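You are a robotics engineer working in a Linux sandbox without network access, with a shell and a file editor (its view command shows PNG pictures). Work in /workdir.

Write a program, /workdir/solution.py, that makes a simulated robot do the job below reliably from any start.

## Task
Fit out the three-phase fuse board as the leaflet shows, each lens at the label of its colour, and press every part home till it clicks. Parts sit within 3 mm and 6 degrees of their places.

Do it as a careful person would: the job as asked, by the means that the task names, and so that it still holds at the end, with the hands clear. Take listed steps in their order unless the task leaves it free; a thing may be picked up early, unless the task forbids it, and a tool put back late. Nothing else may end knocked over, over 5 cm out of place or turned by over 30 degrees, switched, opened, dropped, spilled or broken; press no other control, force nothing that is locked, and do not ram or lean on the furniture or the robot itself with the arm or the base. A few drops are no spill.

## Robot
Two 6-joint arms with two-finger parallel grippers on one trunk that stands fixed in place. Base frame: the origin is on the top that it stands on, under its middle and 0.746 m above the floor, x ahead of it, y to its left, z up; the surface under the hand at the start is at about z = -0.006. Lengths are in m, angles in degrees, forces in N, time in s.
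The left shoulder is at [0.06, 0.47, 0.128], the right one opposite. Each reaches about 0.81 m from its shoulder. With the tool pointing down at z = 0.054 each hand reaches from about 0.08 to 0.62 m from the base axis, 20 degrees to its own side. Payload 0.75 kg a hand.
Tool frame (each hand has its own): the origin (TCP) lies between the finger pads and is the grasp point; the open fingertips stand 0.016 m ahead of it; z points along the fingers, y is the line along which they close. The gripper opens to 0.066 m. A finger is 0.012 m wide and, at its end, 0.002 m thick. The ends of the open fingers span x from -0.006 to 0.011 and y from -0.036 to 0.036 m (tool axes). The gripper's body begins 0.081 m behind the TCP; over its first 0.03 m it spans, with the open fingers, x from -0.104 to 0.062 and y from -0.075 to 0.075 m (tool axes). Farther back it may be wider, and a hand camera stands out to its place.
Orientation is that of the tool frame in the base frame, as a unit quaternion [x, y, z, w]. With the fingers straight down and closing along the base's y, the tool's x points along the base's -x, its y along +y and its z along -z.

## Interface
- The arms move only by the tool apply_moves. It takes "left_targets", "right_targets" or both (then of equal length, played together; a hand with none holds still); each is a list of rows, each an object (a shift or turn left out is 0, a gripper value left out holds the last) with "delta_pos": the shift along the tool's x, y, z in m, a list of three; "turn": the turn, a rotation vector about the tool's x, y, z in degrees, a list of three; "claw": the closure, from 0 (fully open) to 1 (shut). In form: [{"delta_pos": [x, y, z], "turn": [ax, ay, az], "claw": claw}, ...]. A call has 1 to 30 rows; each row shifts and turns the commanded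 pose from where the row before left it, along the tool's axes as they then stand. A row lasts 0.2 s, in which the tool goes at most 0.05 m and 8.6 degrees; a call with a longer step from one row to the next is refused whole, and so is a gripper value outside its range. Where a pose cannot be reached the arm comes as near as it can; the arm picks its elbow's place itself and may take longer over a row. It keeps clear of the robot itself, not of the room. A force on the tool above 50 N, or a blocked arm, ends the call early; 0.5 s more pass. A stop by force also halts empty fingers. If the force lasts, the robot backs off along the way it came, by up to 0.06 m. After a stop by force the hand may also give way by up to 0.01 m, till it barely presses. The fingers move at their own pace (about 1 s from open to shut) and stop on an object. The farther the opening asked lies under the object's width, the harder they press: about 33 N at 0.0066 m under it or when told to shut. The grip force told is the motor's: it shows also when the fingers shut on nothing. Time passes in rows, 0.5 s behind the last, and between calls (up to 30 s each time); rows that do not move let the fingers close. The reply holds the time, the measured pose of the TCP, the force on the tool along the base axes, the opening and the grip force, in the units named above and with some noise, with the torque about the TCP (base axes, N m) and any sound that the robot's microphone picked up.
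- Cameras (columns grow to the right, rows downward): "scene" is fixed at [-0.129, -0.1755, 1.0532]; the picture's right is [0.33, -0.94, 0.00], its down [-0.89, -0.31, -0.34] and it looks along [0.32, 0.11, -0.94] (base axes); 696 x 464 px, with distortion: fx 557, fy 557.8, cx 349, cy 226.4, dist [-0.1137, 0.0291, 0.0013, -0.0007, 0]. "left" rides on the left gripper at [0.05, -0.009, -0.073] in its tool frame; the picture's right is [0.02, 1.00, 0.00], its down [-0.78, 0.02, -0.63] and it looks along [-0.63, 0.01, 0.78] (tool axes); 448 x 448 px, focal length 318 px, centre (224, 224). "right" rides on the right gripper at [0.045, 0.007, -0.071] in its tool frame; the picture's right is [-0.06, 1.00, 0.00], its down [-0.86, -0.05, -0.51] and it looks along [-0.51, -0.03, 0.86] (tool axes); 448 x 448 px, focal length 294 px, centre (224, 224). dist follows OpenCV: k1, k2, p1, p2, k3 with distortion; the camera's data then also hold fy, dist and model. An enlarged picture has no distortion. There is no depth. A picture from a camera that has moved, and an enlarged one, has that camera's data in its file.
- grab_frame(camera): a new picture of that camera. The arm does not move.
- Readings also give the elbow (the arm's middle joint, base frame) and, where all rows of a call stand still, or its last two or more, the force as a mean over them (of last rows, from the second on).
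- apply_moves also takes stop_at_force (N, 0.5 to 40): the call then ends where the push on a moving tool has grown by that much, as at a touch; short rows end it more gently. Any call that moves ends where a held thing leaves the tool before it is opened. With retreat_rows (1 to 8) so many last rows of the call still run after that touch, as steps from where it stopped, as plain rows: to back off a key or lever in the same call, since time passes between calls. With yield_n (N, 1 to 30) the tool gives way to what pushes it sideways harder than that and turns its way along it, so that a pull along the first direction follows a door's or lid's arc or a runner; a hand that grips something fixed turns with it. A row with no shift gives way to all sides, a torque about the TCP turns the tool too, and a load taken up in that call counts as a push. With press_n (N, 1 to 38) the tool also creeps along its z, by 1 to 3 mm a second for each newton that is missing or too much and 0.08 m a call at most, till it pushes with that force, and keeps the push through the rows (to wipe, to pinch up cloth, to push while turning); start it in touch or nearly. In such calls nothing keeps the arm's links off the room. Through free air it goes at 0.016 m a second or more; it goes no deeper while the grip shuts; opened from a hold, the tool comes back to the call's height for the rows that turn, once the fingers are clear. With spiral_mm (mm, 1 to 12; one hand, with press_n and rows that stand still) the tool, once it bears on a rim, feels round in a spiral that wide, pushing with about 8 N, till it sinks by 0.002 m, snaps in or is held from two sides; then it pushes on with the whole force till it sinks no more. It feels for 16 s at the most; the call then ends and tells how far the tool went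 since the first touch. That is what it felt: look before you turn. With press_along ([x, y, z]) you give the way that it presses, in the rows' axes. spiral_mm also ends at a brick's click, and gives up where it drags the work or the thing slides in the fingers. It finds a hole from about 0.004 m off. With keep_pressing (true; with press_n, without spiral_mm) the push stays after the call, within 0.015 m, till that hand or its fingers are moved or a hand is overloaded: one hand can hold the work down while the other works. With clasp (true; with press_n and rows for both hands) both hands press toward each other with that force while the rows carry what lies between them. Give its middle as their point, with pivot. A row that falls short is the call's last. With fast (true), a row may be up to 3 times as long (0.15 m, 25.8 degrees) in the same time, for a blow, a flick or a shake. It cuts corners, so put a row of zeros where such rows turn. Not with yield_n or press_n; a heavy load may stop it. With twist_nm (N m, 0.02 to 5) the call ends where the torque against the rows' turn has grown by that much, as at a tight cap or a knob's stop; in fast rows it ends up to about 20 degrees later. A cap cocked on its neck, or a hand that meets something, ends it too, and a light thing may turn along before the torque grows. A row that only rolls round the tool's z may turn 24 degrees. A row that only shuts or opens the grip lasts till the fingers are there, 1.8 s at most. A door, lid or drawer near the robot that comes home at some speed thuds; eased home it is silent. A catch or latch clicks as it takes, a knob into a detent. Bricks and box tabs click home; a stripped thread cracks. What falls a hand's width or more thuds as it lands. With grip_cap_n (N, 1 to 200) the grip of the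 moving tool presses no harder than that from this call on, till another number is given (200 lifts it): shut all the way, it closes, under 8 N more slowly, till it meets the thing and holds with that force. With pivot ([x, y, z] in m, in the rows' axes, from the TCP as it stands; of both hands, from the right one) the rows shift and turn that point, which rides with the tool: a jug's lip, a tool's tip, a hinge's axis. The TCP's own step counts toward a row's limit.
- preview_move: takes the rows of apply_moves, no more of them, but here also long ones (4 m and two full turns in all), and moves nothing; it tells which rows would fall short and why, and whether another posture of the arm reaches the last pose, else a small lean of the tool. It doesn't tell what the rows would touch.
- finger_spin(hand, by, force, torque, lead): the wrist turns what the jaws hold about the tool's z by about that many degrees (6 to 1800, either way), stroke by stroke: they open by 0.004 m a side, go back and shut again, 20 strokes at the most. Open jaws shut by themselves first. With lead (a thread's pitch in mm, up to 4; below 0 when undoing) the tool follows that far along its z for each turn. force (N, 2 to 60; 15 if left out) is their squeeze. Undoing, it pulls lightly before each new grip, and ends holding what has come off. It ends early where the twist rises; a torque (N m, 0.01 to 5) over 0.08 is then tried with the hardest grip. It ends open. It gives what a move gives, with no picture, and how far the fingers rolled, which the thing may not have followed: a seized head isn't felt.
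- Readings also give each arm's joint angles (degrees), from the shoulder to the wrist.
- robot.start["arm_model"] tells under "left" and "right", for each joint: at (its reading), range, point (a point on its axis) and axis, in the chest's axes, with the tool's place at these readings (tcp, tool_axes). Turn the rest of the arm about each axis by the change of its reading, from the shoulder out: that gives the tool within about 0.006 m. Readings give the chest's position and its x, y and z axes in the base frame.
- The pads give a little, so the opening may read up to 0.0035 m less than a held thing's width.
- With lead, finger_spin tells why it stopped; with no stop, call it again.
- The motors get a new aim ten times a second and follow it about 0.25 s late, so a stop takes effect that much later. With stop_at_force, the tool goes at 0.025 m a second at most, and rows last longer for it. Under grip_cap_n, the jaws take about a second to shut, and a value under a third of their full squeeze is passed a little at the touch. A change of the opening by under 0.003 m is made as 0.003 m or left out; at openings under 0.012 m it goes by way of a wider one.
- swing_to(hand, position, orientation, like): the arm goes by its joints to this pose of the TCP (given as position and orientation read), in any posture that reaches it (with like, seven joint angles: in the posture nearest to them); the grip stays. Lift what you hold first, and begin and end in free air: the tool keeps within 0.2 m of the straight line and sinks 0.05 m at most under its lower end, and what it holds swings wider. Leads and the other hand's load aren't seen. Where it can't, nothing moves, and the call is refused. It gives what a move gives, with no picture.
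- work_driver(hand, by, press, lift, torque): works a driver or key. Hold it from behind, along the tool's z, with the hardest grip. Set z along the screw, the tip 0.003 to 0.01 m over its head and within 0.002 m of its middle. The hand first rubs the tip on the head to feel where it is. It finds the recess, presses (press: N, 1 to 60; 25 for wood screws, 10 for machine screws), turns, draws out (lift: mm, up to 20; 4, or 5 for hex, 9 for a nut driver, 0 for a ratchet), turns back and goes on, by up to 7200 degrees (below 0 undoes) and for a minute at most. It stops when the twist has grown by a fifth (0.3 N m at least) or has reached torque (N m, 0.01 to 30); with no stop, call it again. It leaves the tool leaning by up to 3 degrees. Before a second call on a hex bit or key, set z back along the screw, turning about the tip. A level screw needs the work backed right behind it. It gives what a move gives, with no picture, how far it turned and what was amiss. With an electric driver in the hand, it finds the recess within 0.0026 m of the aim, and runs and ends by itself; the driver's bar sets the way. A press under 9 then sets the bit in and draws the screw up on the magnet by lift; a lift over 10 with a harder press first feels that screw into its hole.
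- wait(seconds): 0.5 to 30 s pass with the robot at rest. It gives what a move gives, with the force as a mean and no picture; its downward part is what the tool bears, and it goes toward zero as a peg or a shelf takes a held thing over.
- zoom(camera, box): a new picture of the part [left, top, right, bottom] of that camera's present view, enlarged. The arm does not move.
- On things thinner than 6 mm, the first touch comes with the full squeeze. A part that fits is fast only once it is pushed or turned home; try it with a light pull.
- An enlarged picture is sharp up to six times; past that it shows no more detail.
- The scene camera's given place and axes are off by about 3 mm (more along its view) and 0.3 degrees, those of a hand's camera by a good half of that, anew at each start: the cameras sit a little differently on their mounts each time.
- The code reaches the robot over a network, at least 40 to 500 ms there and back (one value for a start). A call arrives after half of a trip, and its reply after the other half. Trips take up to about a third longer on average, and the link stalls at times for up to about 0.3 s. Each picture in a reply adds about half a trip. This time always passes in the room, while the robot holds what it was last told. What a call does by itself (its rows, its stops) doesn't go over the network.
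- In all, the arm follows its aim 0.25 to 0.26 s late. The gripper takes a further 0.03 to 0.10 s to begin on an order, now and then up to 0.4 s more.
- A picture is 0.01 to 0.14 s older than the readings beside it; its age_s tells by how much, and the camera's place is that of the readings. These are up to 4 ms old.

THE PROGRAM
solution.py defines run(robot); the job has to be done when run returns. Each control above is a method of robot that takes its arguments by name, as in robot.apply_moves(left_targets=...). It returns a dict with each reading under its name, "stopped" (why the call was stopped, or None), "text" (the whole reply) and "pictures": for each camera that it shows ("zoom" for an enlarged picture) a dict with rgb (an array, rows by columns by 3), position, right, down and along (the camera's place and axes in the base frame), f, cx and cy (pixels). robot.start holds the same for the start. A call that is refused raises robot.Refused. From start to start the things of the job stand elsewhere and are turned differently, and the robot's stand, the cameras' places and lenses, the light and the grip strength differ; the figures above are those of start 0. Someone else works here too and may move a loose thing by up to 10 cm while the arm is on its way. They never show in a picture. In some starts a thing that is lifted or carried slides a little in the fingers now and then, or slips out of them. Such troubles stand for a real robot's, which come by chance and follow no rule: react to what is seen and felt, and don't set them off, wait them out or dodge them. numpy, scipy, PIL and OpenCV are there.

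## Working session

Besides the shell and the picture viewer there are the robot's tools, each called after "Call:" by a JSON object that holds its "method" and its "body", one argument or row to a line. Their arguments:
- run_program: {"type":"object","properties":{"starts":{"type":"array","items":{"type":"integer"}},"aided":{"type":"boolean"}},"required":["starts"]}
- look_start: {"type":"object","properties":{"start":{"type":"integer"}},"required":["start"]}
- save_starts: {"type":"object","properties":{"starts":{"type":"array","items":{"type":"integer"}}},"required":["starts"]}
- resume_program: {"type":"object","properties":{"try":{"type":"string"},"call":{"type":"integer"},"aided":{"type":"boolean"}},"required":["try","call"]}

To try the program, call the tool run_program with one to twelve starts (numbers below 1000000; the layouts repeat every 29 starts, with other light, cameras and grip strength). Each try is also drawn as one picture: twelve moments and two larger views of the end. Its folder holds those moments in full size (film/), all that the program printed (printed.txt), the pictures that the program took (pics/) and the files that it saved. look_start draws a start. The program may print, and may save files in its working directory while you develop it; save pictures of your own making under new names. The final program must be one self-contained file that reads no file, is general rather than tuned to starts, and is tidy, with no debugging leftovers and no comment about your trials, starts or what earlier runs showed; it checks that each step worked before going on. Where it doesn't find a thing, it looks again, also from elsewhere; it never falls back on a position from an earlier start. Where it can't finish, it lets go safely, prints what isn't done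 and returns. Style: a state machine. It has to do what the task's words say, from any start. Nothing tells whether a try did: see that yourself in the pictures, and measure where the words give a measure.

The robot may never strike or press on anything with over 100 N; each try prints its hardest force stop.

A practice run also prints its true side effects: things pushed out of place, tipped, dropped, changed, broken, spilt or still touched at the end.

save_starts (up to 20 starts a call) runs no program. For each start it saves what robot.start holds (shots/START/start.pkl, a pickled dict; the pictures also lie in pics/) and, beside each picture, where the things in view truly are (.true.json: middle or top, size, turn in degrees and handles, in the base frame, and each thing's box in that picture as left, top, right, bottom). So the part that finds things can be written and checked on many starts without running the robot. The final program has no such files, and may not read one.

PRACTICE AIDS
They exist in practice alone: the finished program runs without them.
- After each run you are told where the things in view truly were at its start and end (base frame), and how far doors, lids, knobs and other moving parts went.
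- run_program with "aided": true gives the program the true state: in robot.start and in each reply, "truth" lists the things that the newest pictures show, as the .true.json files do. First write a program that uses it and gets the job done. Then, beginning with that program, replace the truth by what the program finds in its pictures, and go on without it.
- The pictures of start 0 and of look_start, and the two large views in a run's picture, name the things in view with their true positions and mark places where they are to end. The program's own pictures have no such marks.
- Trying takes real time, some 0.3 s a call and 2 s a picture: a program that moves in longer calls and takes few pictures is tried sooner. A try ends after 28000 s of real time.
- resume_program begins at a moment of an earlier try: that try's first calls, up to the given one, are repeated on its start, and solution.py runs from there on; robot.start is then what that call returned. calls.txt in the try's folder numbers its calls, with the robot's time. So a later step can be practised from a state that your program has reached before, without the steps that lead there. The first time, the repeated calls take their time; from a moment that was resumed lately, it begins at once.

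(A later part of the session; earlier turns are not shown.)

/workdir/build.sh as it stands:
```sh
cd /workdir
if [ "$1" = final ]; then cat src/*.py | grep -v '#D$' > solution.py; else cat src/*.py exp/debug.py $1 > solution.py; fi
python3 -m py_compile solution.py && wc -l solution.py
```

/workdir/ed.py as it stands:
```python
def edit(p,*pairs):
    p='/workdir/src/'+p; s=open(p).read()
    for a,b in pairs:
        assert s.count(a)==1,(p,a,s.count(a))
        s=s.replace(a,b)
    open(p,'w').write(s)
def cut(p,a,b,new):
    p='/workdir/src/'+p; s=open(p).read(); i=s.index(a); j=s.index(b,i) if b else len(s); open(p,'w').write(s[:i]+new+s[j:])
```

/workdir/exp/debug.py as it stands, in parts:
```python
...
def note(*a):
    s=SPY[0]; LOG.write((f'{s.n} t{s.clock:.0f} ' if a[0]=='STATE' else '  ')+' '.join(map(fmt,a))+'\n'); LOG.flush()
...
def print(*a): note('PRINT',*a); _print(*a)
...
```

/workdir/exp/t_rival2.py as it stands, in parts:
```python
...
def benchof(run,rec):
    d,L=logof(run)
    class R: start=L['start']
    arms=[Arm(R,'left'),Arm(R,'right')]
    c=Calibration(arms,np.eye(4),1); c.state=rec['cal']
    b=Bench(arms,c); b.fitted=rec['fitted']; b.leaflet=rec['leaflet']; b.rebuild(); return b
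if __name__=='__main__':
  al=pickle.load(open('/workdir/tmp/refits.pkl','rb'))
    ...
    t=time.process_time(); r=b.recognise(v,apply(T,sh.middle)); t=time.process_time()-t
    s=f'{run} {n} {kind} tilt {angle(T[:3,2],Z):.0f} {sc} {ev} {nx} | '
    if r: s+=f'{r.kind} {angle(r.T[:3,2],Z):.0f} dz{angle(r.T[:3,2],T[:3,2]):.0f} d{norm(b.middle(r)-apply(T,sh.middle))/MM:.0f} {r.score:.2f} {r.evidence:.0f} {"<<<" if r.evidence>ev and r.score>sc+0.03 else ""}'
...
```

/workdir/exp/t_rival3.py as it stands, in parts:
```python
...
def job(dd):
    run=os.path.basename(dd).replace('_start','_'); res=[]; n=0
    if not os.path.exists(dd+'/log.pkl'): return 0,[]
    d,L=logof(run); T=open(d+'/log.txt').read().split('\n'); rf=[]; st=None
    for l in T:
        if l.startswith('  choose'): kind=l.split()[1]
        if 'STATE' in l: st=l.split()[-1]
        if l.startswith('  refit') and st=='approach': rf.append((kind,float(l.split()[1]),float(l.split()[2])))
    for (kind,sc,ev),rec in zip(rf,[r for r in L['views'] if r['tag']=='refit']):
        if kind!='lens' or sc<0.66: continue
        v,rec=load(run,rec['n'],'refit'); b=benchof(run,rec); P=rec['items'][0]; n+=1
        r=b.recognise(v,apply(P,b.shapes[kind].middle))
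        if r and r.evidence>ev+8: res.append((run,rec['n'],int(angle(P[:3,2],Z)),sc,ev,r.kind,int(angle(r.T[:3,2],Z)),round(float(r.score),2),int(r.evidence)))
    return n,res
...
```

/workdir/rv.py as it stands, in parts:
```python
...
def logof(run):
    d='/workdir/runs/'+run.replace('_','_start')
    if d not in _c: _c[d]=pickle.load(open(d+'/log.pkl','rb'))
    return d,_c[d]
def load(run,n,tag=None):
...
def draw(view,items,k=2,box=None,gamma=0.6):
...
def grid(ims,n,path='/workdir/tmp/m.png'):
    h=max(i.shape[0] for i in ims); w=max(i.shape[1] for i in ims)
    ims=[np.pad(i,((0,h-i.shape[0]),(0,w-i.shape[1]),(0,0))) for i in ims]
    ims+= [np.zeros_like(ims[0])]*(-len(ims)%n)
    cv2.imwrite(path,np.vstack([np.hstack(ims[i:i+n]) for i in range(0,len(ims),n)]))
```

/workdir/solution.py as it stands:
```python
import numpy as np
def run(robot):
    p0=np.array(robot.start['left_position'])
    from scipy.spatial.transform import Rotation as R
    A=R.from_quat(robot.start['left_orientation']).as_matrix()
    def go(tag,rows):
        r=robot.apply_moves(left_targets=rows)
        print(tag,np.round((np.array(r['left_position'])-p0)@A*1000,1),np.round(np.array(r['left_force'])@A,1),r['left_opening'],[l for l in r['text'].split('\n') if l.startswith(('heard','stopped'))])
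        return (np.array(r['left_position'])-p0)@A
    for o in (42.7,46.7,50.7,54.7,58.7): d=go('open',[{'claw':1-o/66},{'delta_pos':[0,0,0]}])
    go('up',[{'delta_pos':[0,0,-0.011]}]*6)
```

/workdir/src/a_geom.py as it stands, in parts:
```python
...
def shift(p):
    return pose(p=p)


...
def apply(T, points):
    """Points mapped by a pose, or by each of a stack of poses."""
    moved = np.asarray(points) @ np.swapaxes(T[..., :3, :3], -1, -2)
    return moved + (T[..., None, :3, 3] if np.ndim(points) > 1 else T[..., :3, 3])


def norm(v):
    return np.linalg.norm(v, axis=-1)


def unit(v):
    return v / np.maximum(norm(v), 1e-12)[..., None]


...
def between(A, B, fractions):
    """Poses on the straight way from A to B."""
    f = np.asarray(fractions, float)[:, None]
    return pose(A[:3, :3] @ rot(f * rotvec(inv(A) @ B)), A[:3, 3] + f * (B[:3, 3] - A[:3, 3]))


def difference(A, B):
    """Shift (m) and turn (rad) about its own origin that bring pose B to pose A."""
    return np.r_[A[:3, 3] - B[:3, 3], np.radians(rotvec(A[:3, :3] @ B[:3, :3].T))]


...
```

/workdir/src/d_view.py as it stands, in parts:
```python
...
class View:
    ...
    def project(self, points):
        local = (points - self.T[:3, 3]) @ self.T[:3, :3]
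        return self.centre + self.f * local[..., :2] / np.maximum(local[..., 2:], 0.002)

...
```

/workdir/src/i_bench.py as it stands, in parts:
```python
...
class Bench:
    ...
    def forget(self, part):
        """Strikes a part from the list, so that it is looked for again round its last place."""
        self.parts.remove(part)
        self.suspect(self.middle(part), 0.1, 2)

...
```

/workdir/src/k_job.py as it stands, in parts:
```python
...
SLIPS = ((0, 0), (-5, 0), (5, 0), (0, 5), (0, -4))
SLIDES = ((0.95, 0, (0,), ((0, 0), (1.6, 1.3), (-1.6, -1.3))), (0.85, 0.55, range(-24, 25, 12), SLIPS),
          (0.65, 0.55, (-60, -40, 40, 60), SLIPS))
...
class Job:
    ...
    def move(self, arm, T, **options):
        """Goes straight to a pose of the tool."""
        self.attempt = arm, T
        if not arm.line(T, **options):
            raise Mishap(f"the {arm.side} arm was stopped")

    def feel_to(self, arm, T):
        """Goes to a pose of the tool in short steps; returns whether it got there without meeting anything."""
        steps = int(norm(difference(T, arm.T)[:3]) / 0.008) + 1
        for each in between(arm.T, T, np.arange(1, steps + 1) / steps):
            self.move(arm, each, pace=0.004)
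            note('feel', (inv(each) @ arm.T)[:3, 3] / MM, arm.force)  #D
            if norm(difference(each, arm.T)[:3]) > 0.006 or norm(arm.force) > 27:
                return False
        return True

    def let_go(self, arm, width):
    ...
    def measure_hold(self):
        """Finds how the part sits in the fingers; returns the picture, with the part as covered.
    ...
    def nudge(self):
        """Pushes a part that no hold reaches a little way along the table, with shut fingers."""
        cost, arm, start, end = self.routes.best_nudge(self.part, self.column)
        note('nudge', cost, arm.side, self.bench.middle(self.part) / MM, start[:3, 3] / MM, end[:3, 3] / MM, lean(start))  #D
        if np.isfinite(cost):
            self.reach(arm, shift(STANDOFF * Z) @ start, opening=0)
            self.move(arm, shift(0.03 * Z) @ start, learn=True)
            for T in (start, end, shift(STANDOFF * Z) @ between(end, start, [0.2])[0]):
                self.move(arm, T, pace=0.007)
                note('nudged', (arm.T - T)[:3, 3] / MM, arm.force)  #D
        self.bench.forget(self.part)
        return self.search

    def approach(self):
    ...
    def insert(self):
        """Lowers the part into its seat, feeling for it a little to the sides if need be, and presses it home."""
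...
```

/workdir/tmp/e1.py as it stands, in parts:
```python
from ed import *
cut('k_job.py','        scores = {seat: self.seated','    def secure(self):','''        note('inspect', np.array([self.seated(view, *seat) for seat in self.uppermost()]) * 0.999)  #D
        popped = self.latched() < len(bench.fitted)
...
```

```bash
cd /workdir && cat src/h_parts.py | sed -n 1,80p; cat rv.py
```

```text
# ---------------------------------------------------------------- recognising parts

def lying(tilts, step=10, turns=360):
    """Rotations of a part that is tipped about its x by these angles and then turned every way."""
    return [rot(yaw * Z) @ rot(tilt * X) for tilt in tilts for yaw in range(0, turns, step)]


RESTS = {"base": lying((0, 180), turns=180) + lying((28, 90)) + [R @ rot(90 * Y) for R in lying((0,), 15)],
         "carrier": lying((0, 180), turns=180) + lying((43, 92, 112)),
         "lamp": lying((0,), turns=1) + lying((25,), 45) + lying((48,), 20) + lying((70, 135), 15),
         "lens": lying((0, 180), turns=1) + lying((30, 150), 45) + lying((100,), 30)}
LEVEL_RESTS = {"base": (0, 29, 90, 180), "carrier": (0, 43, 111, 180), "lamp": (0, 70, 135), "lens": (0, 180)}
ROUND = ("lamp", "lens")
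COLOURS = ("red", "yellow", "blue")


def tints(rgb):
    """Red and blue against green, and brightness, on a logarithmic scale."""
    return np.log(rgb + 12) @ np.array([[1, 0, 1 / 3], [-1, -1, 1 / 3], [0, 1, 1 / 3]], np.float32)


def colourfulness(tint):
    """How red, how yellow and how blue a tint is."""
    red, blue = tint[..., 0], tint[..., 1]
    return np.stack([red + np.minimum(blue, 0) / 2, -blue - np.maximum(red - 0.3, 0), (blue - red) * 0.8], -1)


def strangeness(view, grounds, reach):
    """From 0 to 1 for each pixel: how unlike it is to the grounds (masks) within reach pixels of it."""
    tint = tints(cv2.GaussianBlur(view.rgb, (0, 0), 1.0))
    nearest = np.full(view.covered.shape, np.inf, np.float32)
    for mask in grounds:
        samples = tint[(mask > 0) & (view.covered == 0)][::5]
        if len(samples) < 20:
            continue
        mean, weight = np.median(samples, 0), np.diag(np.array([0.05, 0.07, 0.4]) ** -2)
        for _ in range(3):
            distances = np.sum((samples - mean) @ weight * (samples - mean), 1)
            usual = samples[distances <= max(7, np.median(distances))]
            mean, weight = usual.mean(0), inv(np.cov(usual.T) + np.diag([0.015, 0.02, 0.1]) ** 2)
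        distances = np.sqrt(np.sum((tint - mean) @ weight * (tint - mean), -1))
        nearest = np.where(cv2.distanceTransform(1 - mask, cv2.DIST_L2, 3) < reach, np.minimum(nearest, distances), nearest)
    return np.where(np.isfinite(nearest) & (view.covered == 0), np.clip((nearest - 2.5) / 1.5, 0, 1), 0).astype(np.float32)


def contrast(view, ground, reach):
    """From 0 to 1 for each pixel of a ground (a mask): how much darker or lighter it is than the ground round it."""
    light = tints(view.rgb)[..., 2]
    usual = shown = ((ground > 0) & (view.covered == 0)).astype(np.float32)
    for _ in range(4):
        off = np.abs(light - cv2.GaussianBlur(light * usual, (0, 0), reach) / (cv2.GaussianBlur(usual, (0, 0), reach) + 1e-6))
        usual = shown / (1 + (off / 0.1) ** 2)
    return np.clip((off - 0.12) / 0.12, 0, 1) * shown


def surface(shape, T, view):
    """Pixels that show a shape, the material at each, and for how many pixels each stands."""
    v, u = np.nonzero(grown(view.silhouette(shape, T), -2) > view.covered)
    every = len(u) // 600 + 1
    pixels = np.c_[u, v][::every]
    eye = apply(inv(T), view.T[:3, 3])
    entries = shape.hits(eye, eye + view.rays(pixels) @ T[:3, :3])
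    return pixels, np.array(shape.materials)[entries.argmin(0)], every


class Sighting(Fit):
    """A part as fitted in one picture.

    score (0 to 1) tells how well its edges and colours agree, evidence how much of the picture it explains.
    """

    def __init__(self, kind, shape, T, view, prior, expected=None):
        size = view.magnification(apply(T, shape.middle))
        super().__init__(shape, T, [view], prior, (max(6, 3.3 * size), max(4, 1.7 * size), 3), expected=expected)
        self.kind, self.colour, self.score, self.evidence = kind, None, 0.0, 0.0
        pixels, materials, every = surface(shape, self.T, view)
        body = ~np.isin(materials, (BRASS, STEEL))
        if body.sum() < 30:
"""reload a logged view: rv.load('014_28',262) -> view, record, bench-like"""
import pickle,glob,json,numpy as np,cv2,os,importlib,sys
from PIL import Image
import subprocess
src=''.join(open(f).read() for f in sorted(glob.glob('/workdir/src/*.py')))
src='\n'.join(l for l in src.split('\n') if not l.rstrip().endswith('#D'))
exec(compile(src,'sol','exec'))
np.set_printoptions(precision=2,suppress=True,linewidth=200)
_c={}
def logof(run):
    d='/workdir/runs/'+run.replace('_','_start')
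    if d not in _c: _c[d]=pickle.load(open(d+'/log.pkl','rb'))
    return d,_c[d]
def load(run,n,tag=None):
    d,L=logof(run)
    rec=[v for v in L['views'] if v['n']==n and tag in (None,v['tag'])][0]
    f=sorted(glob.glob(f"{d}/pics/*.png"),key=lambda f:int(os.path.basename(f).split('_')[0]))[2+rec['pic']]
    j=json.load(open(f[:-4]+'.json'))
    j['rgb']=np.array(Image.open(f).convert('RGB'))
    v=View(j,rec['T']); v.raw=j['rgb']
    v.covered=v.silhouette(finger_shape(rec['opening']),rec['tool'],v.f/50)
    return v,rec
def draw(view,items,k=2,box=None,gamma=0.6):
    im=(255*(view.raw/255.)**gamma).astype(np.uint8)
    im=np.ascontiguousarray(cv2.resize(im,None,fx=k,fy=k,interpolation=cv2.INTER_CUBIC)[...,::-1])
    for (shape,T),col in zip(items,[(255,0,255),(0,255,255),(255,255,0),(0,0,255)]*5):
        idx,_=shape.outline(apply(inv(T),view.T[:3,3]))
        for u,v in (view.project(apply(T,shape.point[idx]))+0.5)*k-0.5:
            if abs(u)<5000 and abs(v)<5000: cv2.circle(im,(int(u*8),int(v*8)),7,col,-1,cv2.LINE_AA,3)
    if box is not None:
        c,h=box; c=np.clip(np.array(c),h,448-h).astype(int)
        im=im[int((c[1]-h)*k):int((c[1]+h)*k),int((c[0]-h)*k):int((c[0]+h)*k)]
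    return im
def grid(ims,n,path='/workdir/tmp/m.png'):
    h=max(i.shape[0] for i in ims); w=max(i.shape[1] for i in ims)
    ims=[np.pad(i,((0,h-i.shape[0]),(0,w-i.shape[1]),(0,0))) for i in ims]
    ims+= [np.zeros_like(ims[0])]*(-len(ims)%n)
    cv2.imwrite(path,np.vstack([np.hstack(ims[i:i+n]) for i in range(0,len(ims),n)]))
```

```bash
cd /workdir && ls runs/022_start94 | grep -E "v04[2-4]" | tr '\n' ' '; cat > exp/t_c.py <<'E'
import sys; sys.path.insert(0,'/workdir'); sys.path.insert(0,'/workdir/exp')
from t_rival2 import *
run='022_94'
d,L=logof(run)
ims=[]
ns=[(r['n'],r['tag']) for r in L['views'] if 423<=r['n']<=436]
v0,rec0=load(run,*ns[0]); H=inv(rec0['items'][0])@rec0['tool']
for n,tag in ns[:4]:
    v,rec=load(run,n,tag); b=benchof(run,rec)
    T=rec['items'][-1]
    c=v.project(apply(T,b.shapes['carrier'].middle))
    ims.append(draw(v,[],k=1.3,box=(c,170),gamma=1))
    ims.append(draw(v,[(b.shapes['carrier'],T),(b.shapes['carrier'],rec['tool']@inv(H))],k=1.3,box=(c,170),gamma=1))
grid(ims[::2]+ims[1::2],4)
E
python3 exp/t_c.py
```

```text
v0424_hold.jpg v0426_board.jpg v0430_board.jpg v0434_board.jpg v0438_board.jpg v0442_board.jpg v0445_badhold.jpg v0447_badhold.jpg v0449_badhold.jpg 
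```

View /workdir/tmp/m.png

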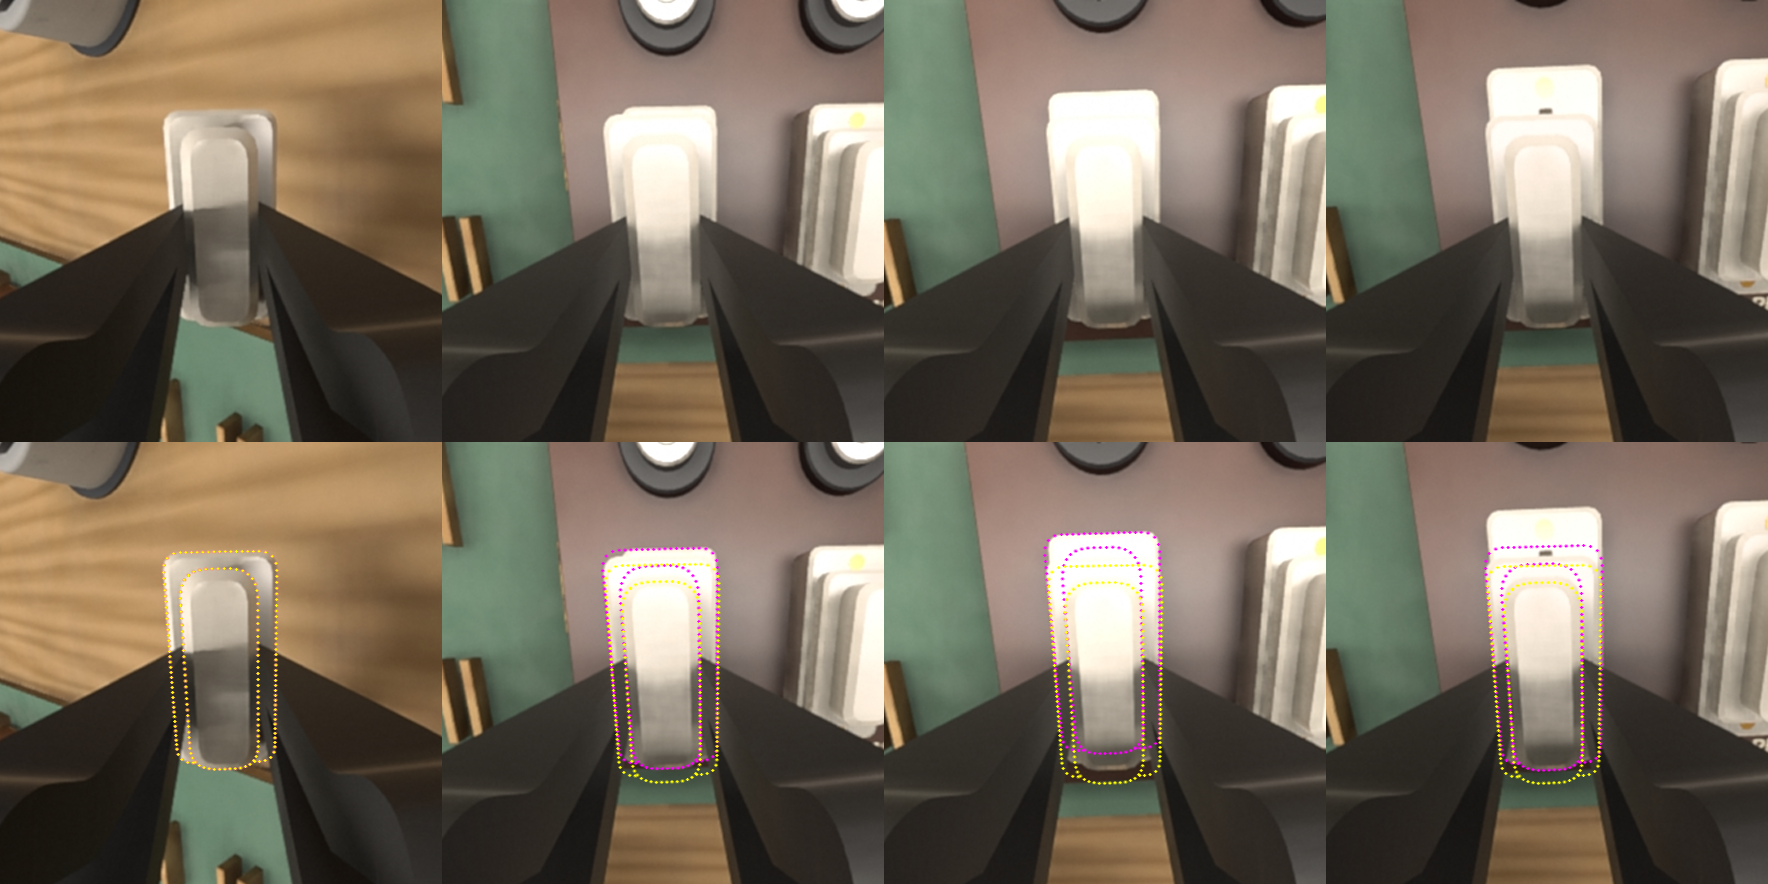

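```bash
cd /workdir && cat > exp/t_gain.py <<'E'
import sys,time; sys.path.insert(0,'/workdir'); sys.path.insert(0,'/workdir/exp')
import t_rival2, rv
from t_rival2 import *
from multiprocessing import Pool
class O: pass
def one(run):
    d,L=logof(run); out=[]
    kinds={}; n=0; kind=None; state=None; states={}
    for l in open(d+'/log.txt'):
        if l[0].isdigit(): n=int(l.split()[0]); states[n]=l.split()[-1]; kinds[n]=kind
        if l.startswith('  choose'): kind=l.split()[1]
    jobs=None; tot=0
    for r in L['views']:
        k=max([m for m in states if m<r['n']],default=0)
        if not (r['tag']=='hold' or r['tag']=='board' and states[k] in('align','insert')): continue
        v,rec=load(run,r['n'],r['tag']); b=benchof(run,rec); kind=kinds[k]; cov=v.covered.copy()
        if r['tag']=='hold':
            jobs=[]
            for _ in range(2):
                j=Job.__new__(Job); j.arm=O(); j.routes=O(); j.routes.shape=b.shapes[kind]; j.part=O(); j.part.kind=kind
                j.planned_hold=inv(rec['items'][0])@rec['tool']; j.hold=j.planned_hold.copy(); jobs.append(j)
            continue
        if jobs is None: continue
        for j,g in zip(jobs,(0,0.35)):
            rv.SLIDES=((0.95,g)+rv.SLIDES[0][2:],)+rv.SLIDES[1:]
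            v.covered=cov.copy(); j.arm.T=rec['tool']; j.arm.opening=rec['opening']; j.arm.look=lambda: v
            try: j.measure_hold()
            except Mishap: out.append((run,r['n'],kind,'mishap',g))
        tot+=1
        dd=norm((apply(inv(jobs[0].hold),b.shapes[kind].hull)-apply(inv(jobs[1].hold),b.shapes[kind].hull)).mean(0))/MM
        if dd>0.8: out.append((run,r['n'],kind,round(dd,1),[rec['tool']@inv(j.hold) for j in jobs]))
    return tot,out
if __name__=='__main__':
    runs=[os.path.basename(d).replace('_start','_') for p in ('018','020','021','022') for d in sorted(glob.glob(f'/workdir/runs/{p}_*')) if os.path.exists(d+'/log.pkl')]
    with Pool(4) as p: res=p.map(one,runs)
    print(len(runs),sum(t for t,_ in res))
    out=[o for _,os_ in res for o in os_]
    for o in out: print(o[:4],o[4] if o[3]=='mishap' else '')
    pickle.dump(out,open('/workdir/tmp/gain.pkl','wb'))
E
nproc; time OMP_NUM_THREADS=1 python3 exp/t_gain.py 2>&1 | tail -60
```

```text
2
30 837
('020_75', 399, 'carrier', np.float64(2.4)) 
('020_75', 403, 'carrier', np.float64(1.2)) 
('021_78', 307, 'carrier', np.float64(1.6)) 
('021_78', 311, 'carrier', np.float64(1.3)) 
('021_81', 188, 'lamp', np.float64(1.1)) 
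('021_82', 401, 'carrier', np.float64(1.3)) 
('021_84', 292, 'carrier', np.float64(2.2)) 
('022_75', 240, 'lamp', np.float64(2.7)) 
('022_78', 252, 'lamp', np.float64(1.7)) 
('022_78', 412, 'carrier', np.float64(2.0)) 
('022_83', 420, 'carrier', np.float64(1.6)) 
('022_86', 392, 'carrier', np.float64(1.7)) 
('022_92', 344, 'carrier', np.float64(1.0)) 
('022_94', 430, 'carrier', np.float64(4.3)) 
('022_94', 434, 'carrier', np.float64(1.4)) 
('022_94', 438, 'carrier', np.float64(4.1)) 
('022_94', 442, 'carrier', np.float64(7.2)) 
real	4m2.583s
user	7m26.589s
sys	0m5.370s
```

```bash
cd /workdir && cat > exp/t_c2.py <<'E'
import sys; sys.path.insert(0,'/workdir'); sys.path.insert(0,'/workdir/exp')
from t_rival2 import *
out=pickle.load(open('tmp/gain.pkl','rb')); ims=[]
for run,n,kind,dd,Ts in out[:15]:
    v,rec=load(run,n,'board'); b=benchof(run,rec); s=b.shapes[kind]
    c=v.project(apply(Ts[1],s.middle))
    im=draw(v,[(s,Ts[0]),(s,Ts[1])],k=1.7,box=(c,110),gamma=1.5); cv2.putText(im,f'{run} {n}',(5,20),0,0.6,(0,255,0),2); ims.append(im)
grid(ims,5)
E
python3 exp/t_c2.py
```

```text
(no output)
```

View /workdir/tmp/m.png

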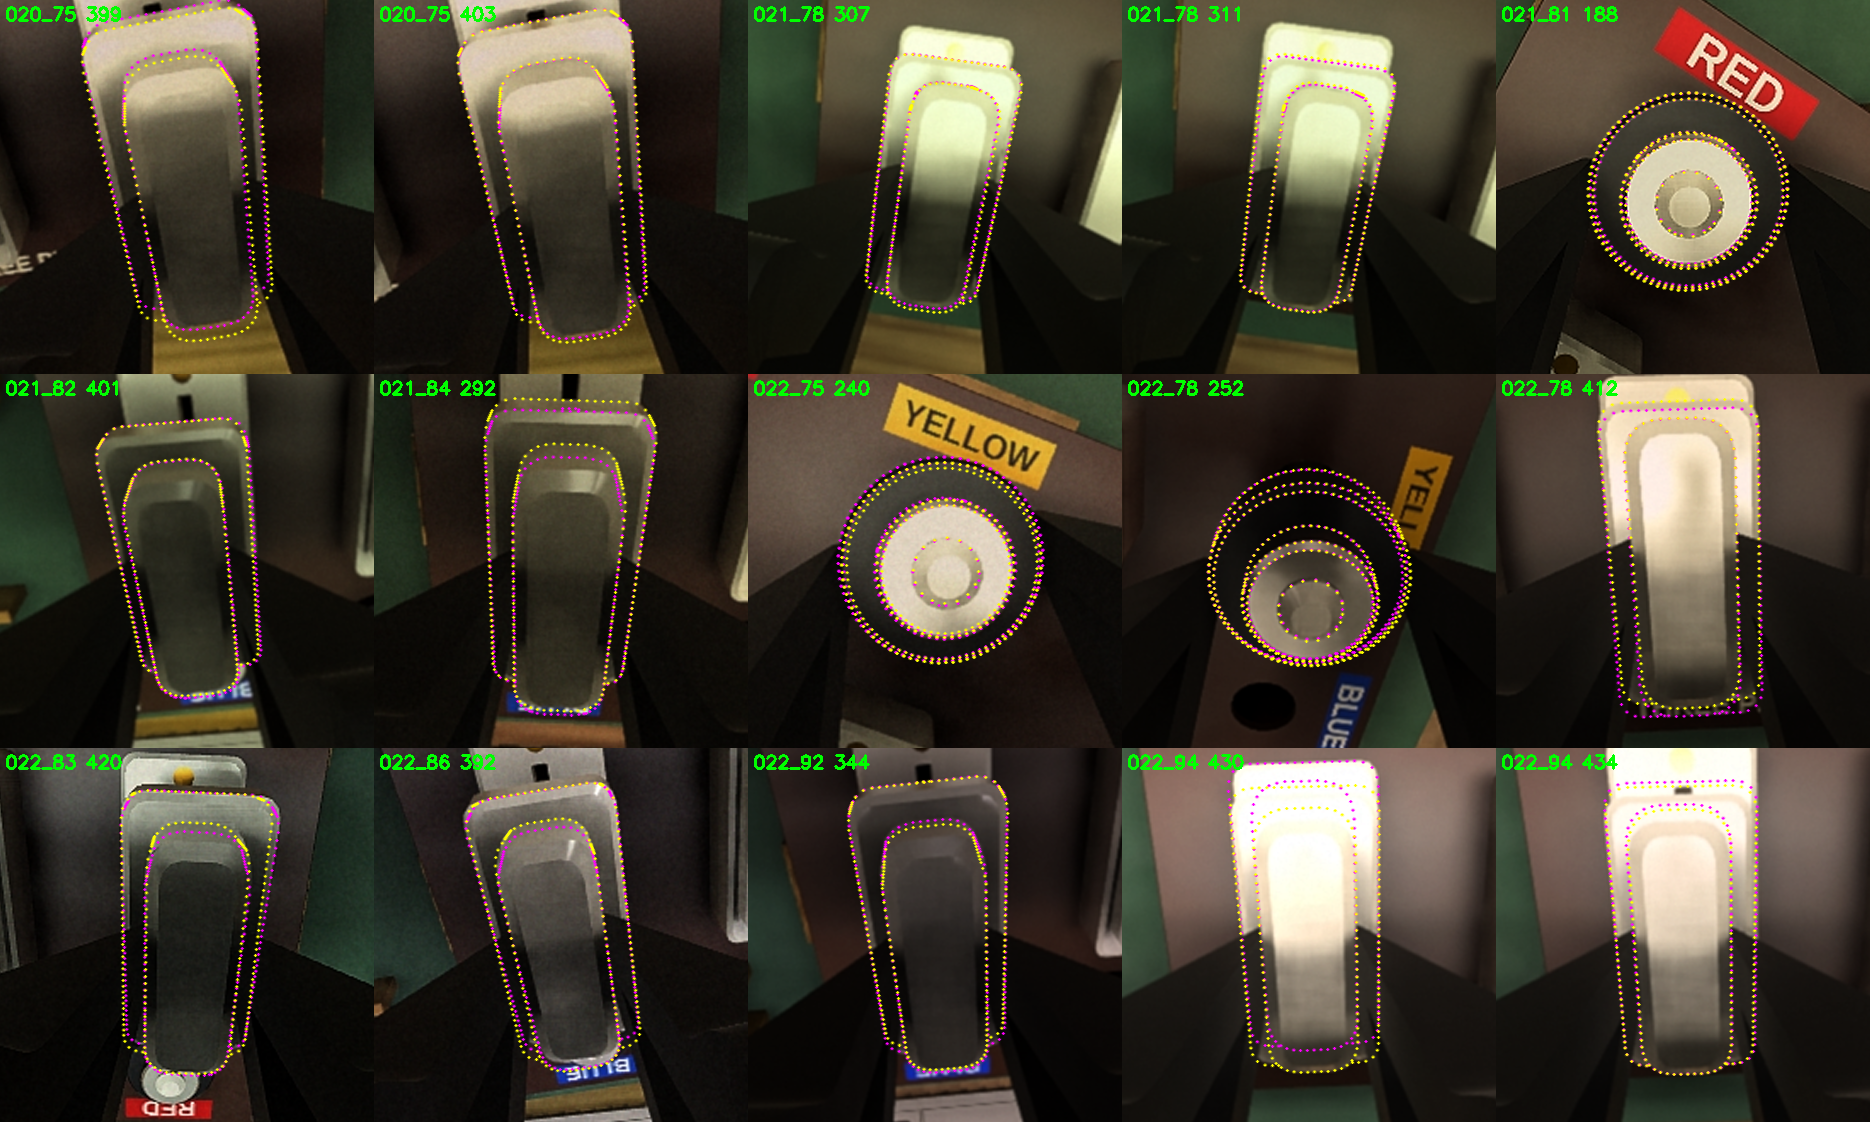

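```bash
cd /workdir && PYTHONPATH=. python3 - <<'E'
from ed import *
edit('k_job.py',
("SLIDES = ((0.95, 0, (0,)","SLIDES = ((0.95, 0.33, (0,)"),
('''        """Goes to a pose of the tool in short steps; returns whether it got there without meeting anything."""
        steps = int(norm(difference(T, arm.T)[:3]) / 0.008) + 1
        for each in between(arm.T, T, np.arange(1, steps + 1) / steps):
            self.move(arm, each, pace=0.004)
            note('feel', (inv(each) @ arm.T)[:3, 3] / MM, arm.force)  #D
            if norm(difference(each, arm.T)[:3]) > 0.006 or norm(arm.force) > 27:
                return False
        return True
''','''        """Goes to a pose of the tool in short steps; if it meets something, it eases off and returns False."""
        way = (T - arm.T)[:3, 3]
        steps = int(norm(way) / 0.008) + 1
        for step, each in enumerate(between(arm.T, T, np.arange(1, steps + 1) / steps), 1):
            self.move(arm, each, pace=0.004)
            note('feel', (inv(each) @ arm.T)[:3, 3] / MM, arm.force)  #D
            short = norm((each - arm.T)[:3, 3])
            early_touch = step < steps and short > 0.003 and arm.force @ unit(way) < -13
            if early_touch or short > 0.006 or norm(arm.force) > 27:
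                self.move(arm, shift(-0.003 * unit(way)) @ arm.T)
                return False
        return True
'''),
('''        self.bench.forget(self.part)
        self.move(arm, arm.T)
''','''        self.bench.forget(self.part)
'''))
E
sed -i 's/FORCE_AWAY\[ORDER\[int(robot.start\[.pictures.\]\[.left.\]\[.rgb.\].sum())%4\]\]=1; //' exp/debug.py; grep -n "_init2" exp/debug.py; bash build.sh
```

```text
38:def _init2(self,robot): robot.job=self; self.dbg=[]; _init(self,robot)
39:Job.__init__=_init2
2108 solution.py
```

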